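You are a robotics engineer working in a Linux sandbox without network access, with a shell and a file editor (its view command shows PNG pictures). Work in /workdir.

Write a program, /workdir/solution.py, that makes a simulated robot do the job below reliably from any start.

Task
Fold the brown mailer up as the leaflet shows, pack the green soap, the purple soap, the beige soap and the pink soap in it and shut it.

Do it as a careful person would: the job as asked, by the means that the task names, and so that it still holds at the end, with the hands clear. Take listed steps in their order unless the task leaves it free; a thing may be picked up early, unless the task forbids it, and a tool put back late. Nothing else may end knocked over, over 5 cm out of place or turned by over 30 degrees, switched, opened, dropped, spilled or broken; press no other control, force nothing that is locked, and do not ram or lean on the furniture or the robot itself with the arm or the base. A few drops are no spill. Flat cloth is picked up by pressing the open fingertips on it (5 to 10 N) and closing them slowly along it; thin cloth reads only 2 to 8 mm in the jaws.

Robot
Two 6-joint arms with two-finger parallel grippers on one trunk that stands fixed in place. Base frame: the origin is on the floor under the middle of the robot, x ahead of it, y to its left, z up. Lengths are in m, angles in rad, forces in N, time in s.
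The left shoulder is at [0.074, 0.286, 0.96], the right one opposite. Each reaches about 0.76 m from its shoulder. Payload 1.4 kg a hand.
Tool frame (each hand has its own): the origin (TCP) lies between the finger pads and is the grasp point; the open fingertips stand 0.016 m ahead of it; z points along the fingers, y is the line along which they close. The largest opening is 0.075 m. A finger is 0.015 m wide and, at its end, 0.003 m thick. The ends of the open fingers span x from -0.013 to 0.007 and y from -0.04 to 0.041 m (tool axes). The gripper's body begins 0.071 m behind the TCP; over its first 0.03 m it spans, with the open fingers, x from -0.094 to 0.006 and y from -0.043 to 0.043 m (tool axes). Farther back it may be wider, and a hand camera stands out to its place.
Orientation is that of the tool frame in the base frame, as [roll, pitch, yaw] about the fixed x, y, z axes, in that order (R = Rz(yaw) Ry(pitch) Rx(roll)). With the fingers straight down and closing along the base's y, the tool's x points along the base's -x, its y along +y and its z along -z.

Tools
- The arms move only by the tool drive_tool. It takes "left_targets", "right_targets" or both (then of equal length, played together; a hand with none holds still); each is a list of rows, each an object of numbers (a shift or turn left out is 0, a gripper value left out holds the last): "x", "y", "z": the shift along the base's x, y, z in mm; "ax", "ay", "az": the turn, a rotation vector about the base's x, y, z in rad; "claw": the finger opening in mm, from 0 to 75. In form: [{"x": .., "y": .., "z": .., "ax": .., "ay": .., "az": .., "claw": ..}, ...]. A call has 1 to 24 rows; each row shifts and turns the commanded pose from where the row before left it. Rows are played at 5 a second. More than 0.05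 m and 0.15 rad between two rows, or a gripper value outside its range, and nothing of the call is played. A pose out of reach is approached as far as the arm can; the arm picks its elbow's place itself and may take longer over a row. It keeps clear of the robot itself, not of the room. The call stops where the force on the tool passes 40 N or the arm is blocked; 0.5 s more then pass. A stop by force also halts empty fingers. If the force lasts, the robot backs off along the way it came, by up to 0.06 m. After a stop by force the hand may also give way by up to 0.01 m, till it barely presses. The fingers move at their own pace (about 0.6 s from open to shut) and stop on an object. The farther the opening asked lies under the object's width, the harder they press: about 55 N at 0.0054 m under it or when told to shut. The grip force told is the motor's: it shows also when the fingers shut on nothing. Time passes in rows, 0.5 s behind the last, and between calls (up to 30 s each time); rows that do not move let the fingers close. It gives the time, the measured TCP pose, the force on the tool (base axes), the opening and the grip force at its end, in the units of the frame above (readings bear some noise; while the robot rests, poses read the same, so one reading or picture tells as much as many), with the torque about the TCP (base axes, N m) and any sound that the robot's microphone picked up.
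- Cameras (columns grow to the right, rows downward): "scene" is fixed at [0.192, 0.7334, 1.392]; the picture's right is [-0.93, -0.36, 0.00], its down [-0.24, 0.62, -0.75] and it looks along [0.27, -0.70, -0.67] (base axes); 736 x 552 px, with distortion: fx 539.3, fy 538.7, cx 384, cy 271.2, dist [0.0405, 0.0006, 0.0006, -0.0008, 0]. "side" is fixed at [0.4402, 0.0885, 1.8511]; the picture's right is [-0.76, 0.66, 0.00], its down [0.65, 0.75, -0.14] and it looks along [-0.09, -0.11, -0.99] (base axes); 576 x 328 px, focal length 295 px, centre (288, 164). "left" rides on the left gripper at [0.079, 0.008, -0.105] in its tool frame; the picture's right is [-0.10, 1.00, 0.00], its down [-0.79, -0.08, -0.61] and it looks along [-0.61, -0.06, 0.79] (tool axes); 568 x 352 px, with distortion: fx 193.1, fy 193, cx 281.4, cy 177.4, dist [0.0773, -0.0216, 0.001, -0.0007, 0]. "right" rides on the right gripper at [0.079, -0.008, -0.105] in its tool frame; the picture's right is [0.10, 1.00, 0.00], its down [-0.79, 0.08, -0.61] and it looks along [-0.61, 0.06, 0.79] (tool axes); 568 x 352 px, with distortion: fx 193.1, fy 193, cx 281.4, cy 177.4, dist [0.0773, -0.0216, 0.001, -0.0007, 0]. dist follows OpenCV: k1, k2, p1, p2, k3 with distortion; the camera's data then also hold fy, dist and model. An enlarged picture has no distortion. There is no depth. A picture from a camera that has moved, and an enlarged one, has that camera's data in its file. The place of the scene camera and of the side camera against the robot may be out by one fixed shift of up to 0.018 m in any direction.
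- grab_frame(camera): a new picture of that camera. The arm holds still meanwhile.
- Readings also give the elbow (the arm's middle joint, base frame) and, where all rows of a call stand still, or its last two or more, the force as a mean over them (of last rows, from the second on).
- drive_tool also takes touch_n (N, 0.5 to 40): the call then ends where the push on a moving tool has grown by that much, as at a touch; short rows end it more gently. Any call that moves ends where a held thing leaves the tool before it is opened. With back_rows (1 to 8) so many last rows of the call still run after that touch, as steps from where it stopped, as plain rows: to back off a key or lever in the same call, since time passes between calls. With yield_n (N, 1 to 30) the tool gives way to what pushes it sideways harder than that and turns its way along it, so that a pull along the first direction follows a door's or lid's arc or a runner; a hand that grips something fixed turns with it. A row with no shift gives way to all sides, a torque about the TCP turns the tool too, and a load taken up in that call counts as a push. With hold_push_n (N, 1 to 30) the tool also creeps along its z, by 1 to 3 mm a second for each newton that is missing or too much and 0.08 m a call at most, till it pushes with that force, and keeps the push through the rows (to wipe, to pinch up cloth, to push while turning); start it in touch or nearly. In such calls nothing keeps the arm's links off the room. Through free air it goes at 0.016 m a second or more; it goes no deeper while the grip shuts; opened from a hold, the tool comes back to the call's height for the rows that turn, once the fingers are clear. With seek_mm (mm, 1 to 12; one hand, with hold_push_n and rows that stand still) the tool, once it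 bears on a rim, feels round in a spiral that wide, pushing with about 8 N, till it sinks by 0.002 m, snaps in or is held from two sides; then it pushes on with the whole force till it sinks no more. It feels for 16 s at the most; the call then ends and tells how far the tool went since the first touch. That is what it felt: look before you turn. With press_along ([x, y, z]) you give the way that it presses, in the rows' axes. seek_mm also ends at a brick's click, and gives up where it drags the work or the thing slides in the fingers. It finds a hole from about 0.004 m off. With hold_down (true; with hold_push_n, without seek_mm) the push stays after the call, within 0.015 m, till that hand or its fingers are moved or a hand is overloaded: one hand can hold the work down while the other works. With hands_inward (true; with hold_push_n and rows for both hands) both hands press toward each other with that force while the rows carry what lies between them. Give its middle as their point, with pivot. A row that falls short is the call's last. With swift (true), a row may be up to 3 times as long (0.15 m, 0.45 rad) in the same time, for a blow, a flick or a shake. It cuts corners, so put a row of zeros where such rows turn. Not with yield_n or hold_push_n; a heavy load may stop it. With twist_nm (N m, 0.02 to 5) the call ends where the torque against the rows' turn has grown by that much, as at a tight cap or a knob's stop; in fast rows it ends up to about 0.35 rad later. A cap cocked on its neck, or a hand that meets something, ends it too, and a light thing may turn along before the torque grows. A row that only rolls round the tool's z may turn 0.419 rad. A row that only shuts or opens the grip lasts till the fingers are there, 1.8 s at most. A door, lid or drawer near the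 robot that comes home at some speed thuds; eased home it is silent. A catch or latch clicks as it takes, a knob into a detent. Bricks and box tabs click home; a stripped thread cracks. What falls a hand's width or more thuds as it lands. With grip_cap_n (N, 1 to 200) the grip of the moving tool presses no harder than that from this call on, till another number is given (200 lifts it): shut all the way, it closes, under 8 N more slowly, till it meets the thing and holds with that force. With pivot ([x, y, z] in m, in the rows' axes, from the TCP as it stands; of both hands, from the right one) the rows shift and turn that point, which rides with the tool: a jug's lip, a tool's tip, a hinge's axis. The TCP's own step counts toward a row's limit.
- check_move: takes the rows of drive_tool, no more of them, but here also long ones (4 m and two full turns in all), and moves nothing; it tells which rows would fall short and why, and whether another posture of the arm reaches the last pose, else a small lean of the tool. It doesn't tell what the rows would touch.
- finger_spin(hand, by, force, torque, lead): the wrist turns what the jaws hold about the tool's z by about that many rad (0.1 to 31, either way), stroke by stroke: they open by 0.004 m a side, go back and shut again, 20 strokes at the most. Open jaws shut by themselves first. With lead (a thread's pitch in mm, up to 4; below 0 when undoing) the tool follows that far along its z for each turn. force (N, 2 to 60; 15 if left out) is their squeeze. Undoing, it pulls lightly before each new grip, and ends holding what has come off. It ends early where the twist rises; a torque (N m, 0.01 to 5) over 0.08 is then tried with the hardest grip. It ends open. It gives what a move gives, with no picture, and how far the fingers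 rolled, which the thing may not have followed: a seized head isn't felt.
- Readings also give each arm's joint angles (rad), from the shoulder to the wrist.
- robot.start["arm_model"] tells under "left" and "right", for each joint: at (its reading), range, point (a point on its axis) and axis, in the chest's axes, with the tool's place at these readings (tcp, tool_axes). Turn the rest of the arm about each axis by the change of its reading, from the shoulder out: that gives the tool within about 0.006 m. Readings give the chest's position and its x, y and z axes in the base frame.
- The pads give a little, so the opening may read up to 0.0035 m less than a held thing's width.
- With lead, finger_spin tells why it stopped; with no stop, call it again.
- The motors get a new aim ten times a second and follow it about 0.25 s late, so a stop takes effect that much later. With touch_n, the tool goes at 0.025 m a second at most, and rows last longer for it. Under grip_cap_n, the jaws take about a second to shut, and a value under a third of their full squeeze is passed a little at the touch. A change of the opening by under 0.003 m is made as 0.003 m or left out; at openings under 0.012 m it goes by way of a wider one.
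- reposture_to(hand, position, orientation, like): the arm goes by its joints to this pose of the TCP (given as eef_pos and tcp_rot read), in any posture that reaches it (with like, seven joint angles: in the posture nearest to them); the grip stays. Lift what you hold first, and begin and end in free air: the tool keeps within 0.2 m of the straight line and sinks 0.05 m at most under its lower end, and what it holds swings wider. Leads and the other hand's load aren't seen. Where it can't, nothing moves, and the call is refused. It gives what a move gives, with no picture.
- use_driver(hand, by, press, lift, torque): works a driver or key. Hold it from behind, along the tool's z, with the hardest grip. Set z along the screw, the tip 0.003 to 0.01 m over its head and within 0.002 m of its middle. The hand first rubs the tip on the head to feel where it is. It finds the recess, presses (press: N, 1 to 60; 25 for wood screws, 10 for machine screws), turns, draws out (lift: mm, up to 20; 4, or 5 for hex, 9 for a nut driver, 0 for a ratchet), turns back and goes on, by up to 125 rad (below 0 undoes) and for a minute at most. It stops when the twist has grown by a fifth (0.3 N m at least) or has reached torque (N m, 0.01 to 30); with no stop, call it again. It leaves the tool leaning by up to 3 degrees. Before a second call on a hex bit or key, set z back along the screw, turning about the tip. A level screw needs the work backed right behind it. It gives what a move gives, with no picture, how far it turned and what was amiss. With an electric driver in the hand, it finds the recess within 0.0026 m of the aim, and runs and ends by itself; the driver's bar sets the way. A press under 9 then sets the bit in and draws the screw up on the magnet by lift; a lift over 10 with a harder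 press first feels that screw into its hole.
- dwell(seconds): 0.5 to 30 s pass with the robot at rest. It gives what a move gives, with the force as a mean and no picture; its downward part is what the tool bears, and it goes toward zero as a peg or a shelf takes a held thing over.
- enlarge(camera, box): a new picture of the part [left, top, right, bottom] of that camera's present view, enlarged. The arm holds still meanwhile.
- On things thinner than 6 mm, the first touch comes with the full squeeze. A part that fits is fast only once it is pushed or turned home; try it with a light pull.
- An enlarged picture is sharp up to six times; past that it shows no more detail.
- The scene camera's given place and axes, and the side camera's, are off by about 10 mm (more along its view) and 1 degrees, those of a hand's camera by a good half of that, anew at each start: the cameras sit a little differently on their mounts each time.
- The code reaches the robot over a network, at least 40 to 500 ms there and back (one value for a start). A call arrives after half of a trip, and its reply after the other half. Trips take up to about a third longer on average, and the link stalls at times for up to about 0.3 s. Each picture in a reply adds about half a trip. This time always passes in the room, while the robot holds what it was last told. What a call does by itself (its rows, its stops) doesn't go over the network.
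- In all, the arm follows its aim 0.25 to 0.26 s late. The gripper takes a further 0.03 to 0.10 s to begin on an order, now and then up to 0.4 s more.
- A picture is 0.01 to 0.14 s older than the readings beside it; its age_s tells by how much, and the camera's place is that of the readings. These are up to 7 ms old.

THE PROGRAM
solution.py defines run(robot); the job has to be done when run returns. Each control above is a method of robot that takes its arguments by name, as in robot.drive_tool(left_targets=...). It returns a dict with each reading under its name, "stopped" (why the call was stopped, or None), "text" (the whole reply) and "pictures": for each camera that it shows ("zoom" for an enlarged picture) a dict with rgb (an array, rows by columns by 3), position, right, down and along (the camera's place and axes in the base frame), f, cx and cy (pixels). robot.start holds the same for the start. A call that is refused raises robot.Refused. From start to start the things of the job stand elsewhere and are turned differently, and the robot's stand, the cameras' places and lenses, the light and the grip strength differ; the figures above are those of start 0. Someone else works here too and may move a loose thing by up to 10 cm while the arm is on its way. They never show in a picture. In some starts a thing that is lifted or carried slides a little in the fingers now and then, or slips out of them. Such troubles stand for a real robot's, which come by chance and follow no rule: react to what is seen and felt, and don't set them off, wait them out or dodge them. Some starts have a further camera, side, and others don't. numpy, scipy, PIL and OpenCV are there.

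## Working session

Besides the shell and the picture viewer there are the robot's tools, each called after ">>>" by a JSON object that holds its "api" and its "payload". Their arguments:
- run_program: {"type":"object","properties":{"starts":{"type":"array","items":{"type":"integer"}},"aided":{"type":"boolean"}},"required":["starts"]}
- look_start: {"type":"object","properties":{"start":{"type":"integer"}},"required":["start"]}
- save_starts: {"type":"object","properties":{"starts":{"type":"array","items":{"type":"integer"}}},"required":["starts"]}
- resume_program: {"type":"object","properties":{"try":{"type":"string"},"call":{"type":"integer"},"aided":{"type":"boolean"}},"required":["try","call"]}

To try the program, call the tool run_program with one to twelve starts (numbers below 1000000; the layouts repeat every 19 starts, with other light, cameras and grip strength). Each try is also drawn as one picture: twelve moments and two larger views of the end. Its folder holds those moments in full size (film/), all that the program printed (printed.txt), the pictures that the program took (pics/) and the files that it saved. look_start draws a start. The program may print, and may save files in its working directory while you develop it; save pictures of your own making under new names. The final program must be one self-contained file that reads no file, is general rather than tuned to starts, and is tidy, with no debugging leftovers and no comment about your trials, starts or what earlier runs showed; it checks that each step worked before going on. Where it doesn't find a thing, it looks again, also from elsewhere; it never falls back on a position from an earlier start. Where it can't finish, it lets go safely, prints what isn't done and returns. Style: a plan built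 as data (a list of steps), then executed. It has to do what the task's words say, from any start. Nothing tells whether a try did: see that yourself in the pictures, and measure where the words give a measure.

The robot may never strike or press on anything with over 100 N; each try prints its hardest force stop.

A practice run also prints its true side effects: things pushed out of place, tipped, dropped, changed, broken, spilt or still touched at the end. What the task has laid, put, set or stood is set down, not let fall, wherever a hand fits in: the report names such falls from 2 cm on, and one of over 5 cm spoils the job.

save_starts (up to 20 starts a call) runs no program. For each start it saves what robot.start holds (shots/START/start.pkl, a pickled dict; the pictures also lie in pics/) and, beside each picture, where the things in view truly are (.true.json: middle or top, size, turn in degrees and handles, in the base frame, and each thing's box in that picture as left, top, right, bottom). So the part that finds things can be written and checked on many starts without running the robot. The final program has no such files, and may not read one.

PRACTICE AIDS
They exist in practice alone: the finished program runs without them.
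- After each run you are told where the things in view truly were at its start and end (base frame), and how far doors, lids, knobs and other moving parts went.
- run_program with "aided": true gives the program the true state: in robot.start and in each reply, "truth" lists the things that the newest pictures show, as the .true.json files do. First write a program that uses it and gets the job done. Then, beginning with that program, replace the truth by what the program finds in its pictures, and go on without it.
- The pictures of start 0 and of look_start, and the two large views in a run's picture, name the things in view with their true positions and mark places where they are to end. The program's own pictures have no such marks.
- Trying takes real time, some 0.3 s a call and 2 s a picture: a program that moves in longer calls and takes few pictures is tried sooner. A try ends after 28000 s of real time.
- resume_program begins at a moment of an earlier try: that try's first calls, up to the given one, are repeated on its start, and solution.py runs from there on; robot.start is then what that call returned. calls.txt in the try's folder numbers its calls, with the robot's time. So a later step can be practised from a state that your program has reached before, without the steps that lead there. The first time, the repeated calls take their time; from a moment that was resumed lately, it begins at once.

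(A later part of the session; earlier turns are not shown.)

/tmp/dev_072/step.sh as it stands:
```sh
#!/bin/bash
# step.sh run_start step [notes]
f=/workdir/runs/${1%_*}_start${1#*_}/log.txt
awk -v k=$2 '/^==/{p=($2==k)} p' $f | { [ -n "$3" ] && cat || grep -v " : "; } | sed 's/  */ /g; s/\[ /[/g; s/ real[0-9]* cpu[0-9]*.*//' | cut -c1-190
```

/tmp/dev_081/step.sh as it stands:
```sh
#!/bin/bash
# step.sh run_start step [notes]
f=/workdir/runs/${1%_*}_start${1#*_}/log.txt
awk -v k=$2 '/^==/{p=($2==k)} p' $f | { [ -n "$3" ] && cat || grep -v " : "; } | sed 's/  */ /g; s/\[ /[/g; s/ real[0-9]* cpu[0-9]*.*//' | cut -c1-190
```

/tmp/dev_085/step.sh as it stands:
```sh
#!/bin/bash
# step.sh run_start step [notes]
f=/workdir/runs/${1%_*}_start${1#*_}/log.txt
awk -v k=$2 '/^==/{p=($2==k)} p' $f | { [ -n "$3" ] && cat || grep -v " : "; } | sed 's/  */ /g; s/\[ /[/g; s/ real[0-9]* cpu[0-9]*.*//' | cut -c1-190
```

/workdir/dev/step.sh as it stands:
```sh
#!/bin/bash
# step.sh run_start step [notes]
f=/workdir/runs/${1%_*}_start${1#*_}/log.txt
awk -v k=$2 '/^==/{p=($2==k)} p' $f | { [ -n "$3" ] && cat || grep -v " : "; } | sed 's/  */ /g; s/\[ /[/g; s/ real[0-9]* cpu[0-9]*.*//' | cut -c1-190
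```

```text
truly, at the start (base frame, m): brown mailer middle [0.499, 0.132, 0.741], turned -7.0 degrees; green soap middle [0.494, -0.227, 0.754], turned -15.0 degrees; brown mailer inside top [0.499, 0.136, 0.742], turned -7.0 degrees; purple soap middle [0.571, -0.241, 0.754], turned -12.0 degrees; beige soap middle [0.507, -0.156, 0.754], turned -9.0 degrees; pink soap middle [0.584, -0.17, 0.754], turned -6.0 degrees; brown mailer left inner wall middle [0.329, 0.153, 0.741], turned to 0.0 degrees (shut 90.0, open 0.0); brown mailer left wall top middle [0.357, 0.149, 0.741], turned to 0.0 degrees (shut 90.0, open 0.0); brown mailer left outer wall middle [0.386, 0.146, 0.741], turned to -0.0 degrees (shut 90.0, open 0.0); brown mailer left front ear middle [0.381, 0.065, 0.741], turned to -0.0 degrees (shut 90.0, open 0.0); brown mailer left back ear middle [0.401, 0.226, 0.741], turned to 0.0 degrees (shut 90.0, open 0.0); brown mailer front wall middle [0.489, 0.05, 0.741], turned to 0.0 degrees (shut 90.0, open 0.0); brown mailer back wall middle [0.509, 0.214, 0.741], turned to -0.0 degrees (shut 90.0, open 0.0); brown mailer left lid wing middle [0.423, 0.308, 0.741], turned to 0.0 degrees (shut 90.0, open 0.0); brown mailer lid middle [0.519, 0.294, 0.741], turned to -0.0 degrees (shut 90.0, open 0.0); brown mailer right front ear middle [0.597, 0.038, 0.741], turned to -0.0 degrees (shut 90.0, open 0.0)
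truly, at the end (base frame, m): brown mailer middle [0.423, 0.076, 0.741], turned -40.0 degrees; green soap middle [0.417, 0.118, 0.752], turned -43.0 degrees; brown mailer inside top [0.426, 0.079, 0.742], turned -40.0 degrees; purple soap middle [0.465, 0.076, 0.762], turned -41.0 degrees; beige soap middle [0.386, 0.081, 0.752], turned -41.0 degrees; pink soap middle [0.429, 0.033, 0.752], turned 140.0 degrees; brown mailer left back ear middle [0.379, 0.155, 0.766], turned to 89.5 degrees (shut 90.0, open 0.0); brown mailer left wall top middle [0.359, 0.131, 0.794], turned to 84.7 degrees (shut 90.0, open 0.0); brown mailer left outer wall middle [0.357, 0.133, 0.768], turned to 89.5 degrees (shut 90.0, open 0.0); brown mailer left inner wall middle [0.361, 0.129, 0.769], turned to 94.5 degrees (shut 90.0, open 0.0); brown mailer left lid wing middle [0.364, 0.126, 0.772], turned to 88.8 degrees (shut 90.0, open 0.0); green soap tray middle [0.539, -0.199, 0.745], turned -10.0 degrees; brown mailer left front ear middle [0.338, 0.107, 0.766], turned to 89.5 degrees (shut 90.0, open 0.0); brown mailer back wall middle [0.459, 0.119, 0.768], turned to 90.8 degrees (shut 90.0, open 0.0); brown mailer lid middle [0.424, 0.077, 0.792], turned to 91.5 degrees (shut 90.0, open 0.0)
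truly, parts that move: brown mailer left inner wall turns from 90 (shut) to 0 (open) degrees: 0 at the start, 0 to 108.9 on the way, 94.5 at the end; brown mailer left wall top turns from 90 (shut) to 0 (open) degrees: 0 at the start, 0 to 101.3 on the way, 84.7 at the end; brown mailer left outer wall turns from 90 (shut) to 0 (open) degrees: -0 at the start, -0 to 90.6 on the way, 89.5 at the end; brown mailer left front ear turns from 90 (shut) to 0 (open) degrees: -0 at the start, -14.5 to 149 on the way, 89.5 at the end; brown mailer left back ear turns from 90 (shut) to 0 (open) degrees: 0 at the start, 0 to 144.3 on the way, 89.5 at the end; brown mailer front wall turns from 90 (shut) to 0 (open) degrees: 0 at the start, 0 to 143 on the way, 89.5 at the end; brown mailer back wall turns from 90 (shut) to 0 (open) degrees: -0 at the start, -0 to 91.3 on the way, 90.8 at the end; brown mailer left lid wing turns from 90 (shut) to 0 (open) degrees: 0 at the start, 0 to 147.1 on the way, 88.8 at the end
OK t1928 real4020  0 1ppb 2 3cpb 4pb 5h 6b 7b 8cb 9cb 10ci 11r 12i 13rs 14ct 15t!!t 16t 17tt 18cb 19b 20t 21cs 22t
```

```bash
cd /workdir; dev/step.sh 089_51 10; dev/step.sh 089_51 11 | head -90
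```

```text
== 10 s15 c562 t1011
 c562 carry at[429 196 -92] r s3.0 z[-3 3 -9] x[10 1 -2] 
 c565 look r 0.85 d1.3
 c575 . carried miss[-1.2 -3. -1.5] tip[108.9 -54.6 25.9] w1.9 g55 F[-1 1 -1] M(437,154,1,-82,1)
 c583 survey 0.91 d0.9
 c583 ironing at[429 153 -82] r s1.5 z[-5 3 -8] x[-9 -3 4] | hold l s1.5 z[0 0 -10] x[0 -10 0]
 c586 look l 0.96 d0.9
 c596 . twisted tip[-84. 30. 31.2] w1.6 g55 F[1 2 -11] bw=90(88) lbe=88(90) M(435,158,0,-83,0)
 c599 survey 0.94 d7.1
 c601 look r 0.90 d3.1
 c604 . iron [-0.3 -0.4 -0. ] tip[168.2 4.9 68.7] w0.0 g39 F[-3 3 -3] row=53(48) rwtT=60(1) riw=13(0)
 c605 . iron [-0.4 -0.4 -0. ] tip[133.2 5.2 80.7] w0.0 g38 F[-3 1 0] row=53(65)
 c606 . iron [-0.4 -0.5 -0. ] tip[109.1 4. 87.2] w0.0 g39 F[-3 1 1] row=53(79)
 c607 . iron [-0.4 -0.5 -0. ] tip[81.5 6.7 91.3] w0.0 g38 F[-4 2 -2] rbe=87(90) row=53(90) rwtT=60(8) riw=13(7)
 c608 . iron [-0.5 -0.5 -0. ] tip[65. 5.6 80.9] w0.0 g38 F[-6 3 -3] rwtT=60(27) riw=13(13)
 c609 . iron [-0.5 -0.5 -0. ] tip[51.8 5.5 67.4] w0.0 g38 F[-6 2 -4] rfe=92(100) rwtT=60(61)
 c610 . iron [-0.5 -0.5 -0. ] tip[43.1 2.4 58.8] w0.0 g39 F[-2 2 -5] rwtT=60(56) riw=13(36)
 c611 . press [-0.4 3. -12. ] tip[43.9 2.3 57.7] w0.0 g39 F[0 0 -12]
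 c612 . press [-0.5 4. -17. ] tip[43.9 1.2 56.1] w0.0 g39 F[0 0 -17]
 c613 . press [-0.6 5. -21. ] tip[41.4 0.2 57.4] w0.0 g39 F[0 0 -20]
 c614 . ironed tip[40.2 -0.4 56.7] w0.0 g38 F[0 0 -20] rwtT=60(62) riw=13(30)
 c624 survey 0.89 d4.0 fw=77 bw=47 rbe=87(86) rwtT=44(35) riw=9(18) lbe=89(87) M(439,156,0,-83,0)
== 11 s16 c624 t1127
 c624 rolling at[431 155 -83] r s2.9 z[-5 6 -6] x[-4 -8 -5] | hold l s2.0 z[0 2 -10] x[0 -10 -2]
 c627 look l 0.89 d0.9
 c637 . twisted tip[-83.6 33.9 30.7] w1.6 g55 F[-1 0 -8] bw=90(88)
 c640 survey 0.96 d2.1 row=51
 c642 look r 0.80 d0.4
 c645 . roll [-0.2 -0.2 -0. ] tip[151.3 6.4 46.6] w50.5 g0 F[-6 6 -6] rfe=93(90) rwtT=48(35) riw=56(18)
 c646 . roll [-0.2 -0.2 -0. ] tip[104.7 6.4 60.8] w47.5 g0 F[-7 6 -8] row=52(77)
 c647 . roll [-0.2 -0. -0. ] tip[73.2 9.3 60.9] w44.6 g1 F[-9 6 -8] rbe=88(91) rfe=93(94) row=52(90) rwtT=48(42) riw=56(21) M(442,158,0,-83,0)
 c648 . roll [-0.1 0.5 -0. ] tip[70.5 10.7 52.4] w35.9 g2 F[-3 3 -7] rfe=93(97) rwtT=48(60) riw=56(32) lbe=89(90)
 c649 . roll [-0.1 0.5 -0. ] tip[67.5 13.1 40.3] w35.9 g1 F[1 -2 -2] rwtT=48(54) riw=56(69)
 c650 . roll [-0.1 0.5 -0. ] tip[70.7 13.6 33.5] w30.5 g1 F[-1 3 -7] rfe=93(93) rwtT=48(49) riw=56(89)
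 !! c651 stopped: stopped in row 4 (right hand): the held thing left the tool; the commanded pose is now the measured one
 [('l', array([457.3, 243.5, 774.2]), [-0.5, 1.4, 3.4]), ('r', array([459.3, 85.6, 770.6]), [-1.0, -0.9, 2.2])]
 c655 . roll [0.2 0.5 -0. ] tip[74. 12.9 18.6] w23.2 g1 F[0 2 -8] rfe=93(89) riw=56(111)
 !! c656 stopped: stopped in row 5 (right hand): the held thing left the tool; the commanded pose is now the measured one
 [('l', array([457.1, 240.9, 774. ]), [-0.3, 3.0, -0.1]), ('r', array([450.5, 76.1, 760.4]), [1.2, -1.6, 0.0])]
 c661 . squeezed tip[83.8 7.8 20.6] w7.3 g34 F[1 -3 5] rwtT=48(56) riw=56(123) M(439,158,2,-85,1)
 c663 . eased tip[88.3 7.3 16.1] w16.2 g1 F[4 -2 0]
 c664 . dragged tip[88.8 6.5 11.2] w16.5 g2 F[3 0 -3]
 c668 survey 0.80 d0.2 fw=77(82) rfe=90 row=90 rwtT=84 riw=96
 c670 survey 0.93 d7.8 row=48
 c678 survey 0.88 d1.7 fw=83 bw=48 rbe=86(86) rwtT=36(34) riw=91(70) lbe=88(87)
== 11 s17 c678 t1216
 c678 rolling at[433 157 -86] r s2.3 z[-5 6 -6] x[-4 -8 -5] | hold l s1.2 z[0 3 -10] x[0 -10 -3]
 c681 look l 0.84 d1.2
 c692 . twisted tip[-84.1 28.9 32.1] w1.6 g55 F[-1 2 -13] bw=90(89) M(443,159,0,-86,0)
 c695 survey 0.90 d2.8
 c697 look r 0.79 d0.3 riw=89(70)
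 c700 . roll [0.4 0.1 0. ] tip[150.4 12.6 47.8] w50.2 g0 F[-6 6 -6] row=52(49) rwtT=48(34)
 c701 . roll [0.4 0.1 0. ] tip[104.9 7.6 60. ] w50.2 g0 F[-8 7 -8]
 c702 . roll [0.7 0.7 0. ] tip[71.9 17.2 70.7] w44.0 g0 F[-10 7 -9] rbe=86(91) row=52(90)
 c703 . roll [0.9 0.8 -0. ] tip[66.9 18.3 63.4] w37.0 g0 F[-3 2 -7] lbe=90(93) M(439,163,0,-89,0)
 c704 . roll [1. 0.7 -0. ] tip[69.6 16.9 56.1] w37.3 g1 F[0 -2 -5] row=52(83)
 c705 . roll [1. 0.7 -0. ] tip[68.4 22.2 56.8] w30.5 g0 F[-4 2 -12] row=52(88)
 c706 . roll [1.3 -0. 0. ] tip[85.2 1.6 4.4] w23.8 g1 F[1 -1 -5] row=52(90) rwtT=48(60) riw=89(118)
 c708 . squeezed tip[85.1 5.3 15.9] w6.7 g48 F[0 0 -1] rwtT=48(56) riw=89(123) lbe=90(90) M(444,158,0,-86,0)
 c710 . eased tip[89.7 6. 14.7] w16.2 g1 F[4 -1 3]
 c711 . dragged tip[89.1 5.1 11. ] w16.2 g2 F[4 0 -3]
 c715 survey 0.81 d0.1 rbe=90 row=90 rwtT=84 riw=96
 c717 survey 0.93 d3.1 row=51
 c725 survey 0.88 d3.3 bw=48 rbe=88(86) rwtT=52(34) riw=95(69) lbe=89(87) lfe=91
== 11 s18 c725 t1297
 c725 rolling at[435 156 -88] r s1.7 z[-5 7 -5] x[-5 -7 -5] | hold l s0.8 z[0 2 -10] x[0 -10 -2]
 c727 look l 0.76 d1.7 lfe=91(88)
 c738 . twisted tip[-83.6 34.7 31.2] w1.6 g55 F[-1 7 -15] bw=90(89) M(447,158,0,-88,0)
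 c741 survey 0.89 d3.1
 c743 look r 0.71 d1.0
 c746 . roll [0.5 0. 0. ] tip[148.4 28. 51.2] w49.7 g0 F[-9 10 -8]
 c747 . roll [0.4 0.2 0. ] tip[103.2 21.4 61.5] w49.7 g0 F[-9 9 -9] row=52(54)
 c748 . roll [0.6 0.4 0. ] tip[72.8 23. 61. ] w46.7 g1 F[-12 10 -11] rbe=88(90) row=52(90)
 c749 . roll [1.4 1.5 -0. ] tip[71. 24.1 46.7] w35.6 g0 F[0 -1 -1] riw=94(74) lbe=90(90) M(447,161,0,-89,0)
 c750 . roll [1.5 1.5 -0. ] tip[70.7 20.8 32.1] w35.6 g0 F[2 -2 1] row=52(86) rwtT=51(43) riw=94(94)
 c751 . roll [1.5 1.5 -0. ] tip[73.4 19.9 24.6] w30.5 g0 F[0 2 -3] rwtT=51(46) riw=94(103)
 c752 . roll [1.5 1.5 -0. ] tip[86.2 18. 4.7] w23.8 g0 F[0 3 -5] row=52(90) rwtT=51(55) riw=94(120)
 c754 . squeezed tip[83.1 18.8 11.4] w6.7 g49 F[3 -5 8]
 c756 . eased tip[90.9 20.4 13.3] w16.2 g2 F[4 -2 4] M(449,156,2,-88,1)
 c757 . dragged tip[90.3 19. 5.8] w16.2 g2 F[3 0 -3] rwtT=51(58)
 c761 survey 0.93 d5.6 rwtT=84 M(446,159,0,-91,0)
 c769 survey 0.91 d3.2 bw=48 lid=-2 rbe=86(86) rwtT=36(34) riw=74(69) lbe=89(87) M(449,158,0,-90,0)
== 11 s19 c769 t1367
 c769 rolling at[441 157 -90] r s1.0 z[-5 7 -5] x[-5 -7 -5] | hold l s1.2 z[0 1 -10] x[0 -10 -1]
 c772 look l 0.86 d1.0 riw=66
 c783 . twisted tip[-84.8 26.6 34.2] w1.6 g55 F[-1 6 -17] bw=90(88)
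 c786 survey 0.95 d2.2
 c788 look r 0.83 d1.9 row=51(51) riw=66(69)
 c791 . roll [0.2 0. -0. ] tip[149.9 23.4 46.7] w49.7 g0 F[-7 8 -7] rwtT=48(34)
 c792 . roll [0.2 0. -0. ] tip[103.6 21.1 58.5] w46.7 g0 F[-8 7 -8] row=52(54)
 c793 . roll [0.2 0.2 -0. ] tip[73.9 22.2 62. ] w44.0 g1 F[-11 9 -9] rbe=87(90) row=52(90)
 c794 . roll [1. 1. -0.] tip[73.9 22.4 45.8] w33.2 g0 F[0 0 -2] riw=66(78)
 c795 . roll [1. 1. -0.] tip[71.5 21.9 31.7] w36.2 g0 F[2 -2 1] row=52(86) rwtT=48(43) riw=66(94)
 c796 . roll [1. 1. -0.] tip[75. 20.9 27.3] w29.4 g0 F[1 1 -2] rwtT=48(46) riw=66(103)
 c797 . roll [1. 1. -0.] tip[82.9 20.2 4.7] w24.3 g0 F[0 3 -4] row=52(90) rwtT=48(53) riw=66(117)
 c799 . squeezed tip[82.5 17.7 12.3] w7.0 g35 F[3 -4 6] rwtT=48(57) riw=66(123) M(449,161,0,-91,0)
 c801 . eased tip[89.6 19.4 12.3] w16.5 g2 F[5 -3 4]
 c802 . dragged tip[88.8 19. 9.2] w16.2 g2 F[3 1 -4]
 c806 survey 0.89 d7.5 rbe=90 row=87 rwtT=93 riw=130 lbe=89(91)
 c813 survey 0.37 d0.0 rbe=90(86) row=87(50) rwtT=93(33) riw=130(69) lfe=91(85) M(456,160,34,-93,37)
 c818 survey 0.31 d0.1 lbe=89(87)
 c823 survey 0.47 d0.0
rolling the right wall in: the mailer can't be made out
 c827 survey 0.54 d0.0
 c832 survey 0.31 d0.0
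 c837 survey 0.47 d0.0
rolling the right wall in: the mailer can't be made out
 c841 survey 0.52 d0.0
 c846 survey 0.34 d0.0
 c851 survey 0.46 d0.0
rolling the right wall in: the mailer can't be made out
 c855 survey 0.51 d0.0
```

```bash
cd /workdir; for d in runs/089_*; do echo "== ${d#runs/089_start}"; grep -hE "^[a-z]" $d/log.txt | cut -c1-120; grep -h "force on the tool passed" $d/log.txt | grep '!!' | cut -c1-110; done; dev/step.sh 089_46 15
```

```text
== 38
folding the left front ear: the mailer isn't where it was
== 40
== 43
raising a panel to hold the blank by: stopped in row 4 (right hand): the force on the tool passed its limit at 40 N (the
   !! c87 stopped: stopped in row 4 (right hand): the force on the tool passed its limit at 40 N (the readings
== 44
raising a panel to hold the blank by: stopped in row 2 (left hand): the force on the tool passed its limit at 45 N (the 
   !! c60 stopped: stopped in row 2 (left hand): the force on the tool passed its limit at 45 N (the readings 
== 45
== 46
packing the purple soap: stopped in row 6 (right hand): the held thing left the tool; the commanded pose is now the meas
packing the purple soap: the purple soap has slipped out
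== 51
folding the left front ear: the fingers missed the card
rolling the right wall in: the mailer can't be made out
rolling the right wall in: the mailer can't be made out
rolling the right wall in: the mailer can't be made out
rolling the right wall in: the mailer can't be made out
== 52
packing the beige soap: stopped in row 1 (right hand): the force on the tool passed its limit at 40 N (the readings are 
packing the beige soap: something is in the way of the beige soap
packing the beige soap: something is in the way of the beige soap
folding the left wing: no free way for the right hand
   !! c843 stopped: stopped in row 1 (right hand): the force on the tool passed its limit at 40 N (the reading
== 53
packing the green soap: the mailer isn't where it was
== 56
folding the back wall: the fingers missed the card
folding the back wall: the fingers missed the card
== 58
folding the left back ear: stopped in row 15 (left hand): the force on the tool passed its limit at 57 N (the readings a
   !! c199 stopped: stopped in row 15 (left hand): the force on the tool passed its limit at 57 N (the reading
== 60
folding the right outer wall: the fingers missed the card
folding the right outer wall: the fingers missed the card
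folding the right outer wall: the fingers missed the card
== 15 s20 c719 t1316
 c722 look r 0.62 d0.2
== 15 s21 c722 t1324
 c722 take at[413 79 -42] r s2.9 z[-3 5 -8] x[4 -7 -6] 
 c730 . at soap miss[1.6 0.8 0.3] tip[332.8 -141.1 12.4] w65.5 g0 F[0 -1 -2]
 !! c734 stopped: stopped in row 6 (right hand): the held thing left the tool; the commanded pose is now the measured one
 [('l', array([373.4, 236.5, 972. ]), [0.7, 0.0, 0.0]), ('r', array([516.2, -93.2, 845.3]), [-1.1, -0.4, -0.4])]
packing the purple soap: stopped in row 6 (right hand): the held thing left the tool; the commanded pose is now the measured one
 c738 survey 0.98 d1.9
== 15 s22 c738 t1346
 c740 look r 0.94 d0.4
packing the purple soap: the purple soap has slipped out
 c749 survey 0.99 d0.1
== 15 s23 c749 t1362
 c752 look r 0.62 d0.4
== 15 s24 c752 t1370
 c752 take at[413 78 -42] r s2.6 z[-5 4 -8] x[6 -5 -6] 
 c763 . at soap miss[0.5 0.1 -1.5] tip[286.3 -136.6 15.4] w67.3 g0 F[0 -1 -1]
 c768 look r 0.96 d0.9
 c775 . put miss[2.1 4.1 3.5] tip[30.9 19.4 14.5] w51.5 g16 F[1 2 -7]
 c779 look r 0.92 d3.2
```

```bash
cd /workdir; ls; ls dev; wc -l dev/*.py; ls runs | tail -20
```

```text
dev
pics
runs
shots
solution.py
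start0
arm.py
bench.py
blank.py
body.py
build.py
cam.py
debug.py
dry.py
dryall.sh
e0.py
e1.py
e2.py
e3.py
e4.py
ed.py
fake.py
hist.py
kin.py
last.sh
leaflets.pkl
lib.py
maps.py
mk.sh
mont.py
moved.py
old
pack.py
pics.py
place.py
plan.py
plot.py
redo.py
show.py
skills.py
soapfit.py
soaps.py
step.sh
table.py
track.py
   217 dev/arm.py
   314 dev/bench.py
   109 dev/blank.py
   144 dev/body.py
    12 dev/build.py
    59 dev/cam.py
   113 dev/debug.py
     3 dev/dry.py
    65 dev/e0.py
    46 dev/e1.py
    39 dev/e2.py
    32 dev/e3.py
    24 dev/e4.py
     9 dev/ed.py
    85 dev/fake.py
    14 dev/hist.py
   171 dev/kin.py
    16 dev/lib.py
    24 dev/maps.py
    11 dev/mont.py
    12 dev/moved.py
   186 dev/pack.py
     6 dev/pics.py
   139 dev/place.py
    89 dev/plan.py
    10 dev/plot.py
    21 dev/redo.py
    40 dev/show.py
   529 dev/skills.py
    32 dev/soapfit.py
    15 dev/soaps.py
   133 dev/table.py
   285 dev/track.py
  3004 total
085_start41
085_start42
085_start47
085_start48
086_start33
087_start39
088_start26
088_start41
089_start38
089_start40
089_start43
089_start44
089_start45
089_start46
089_start51
089_start52
089_start53
089_start56
089_start58
089_start60
```

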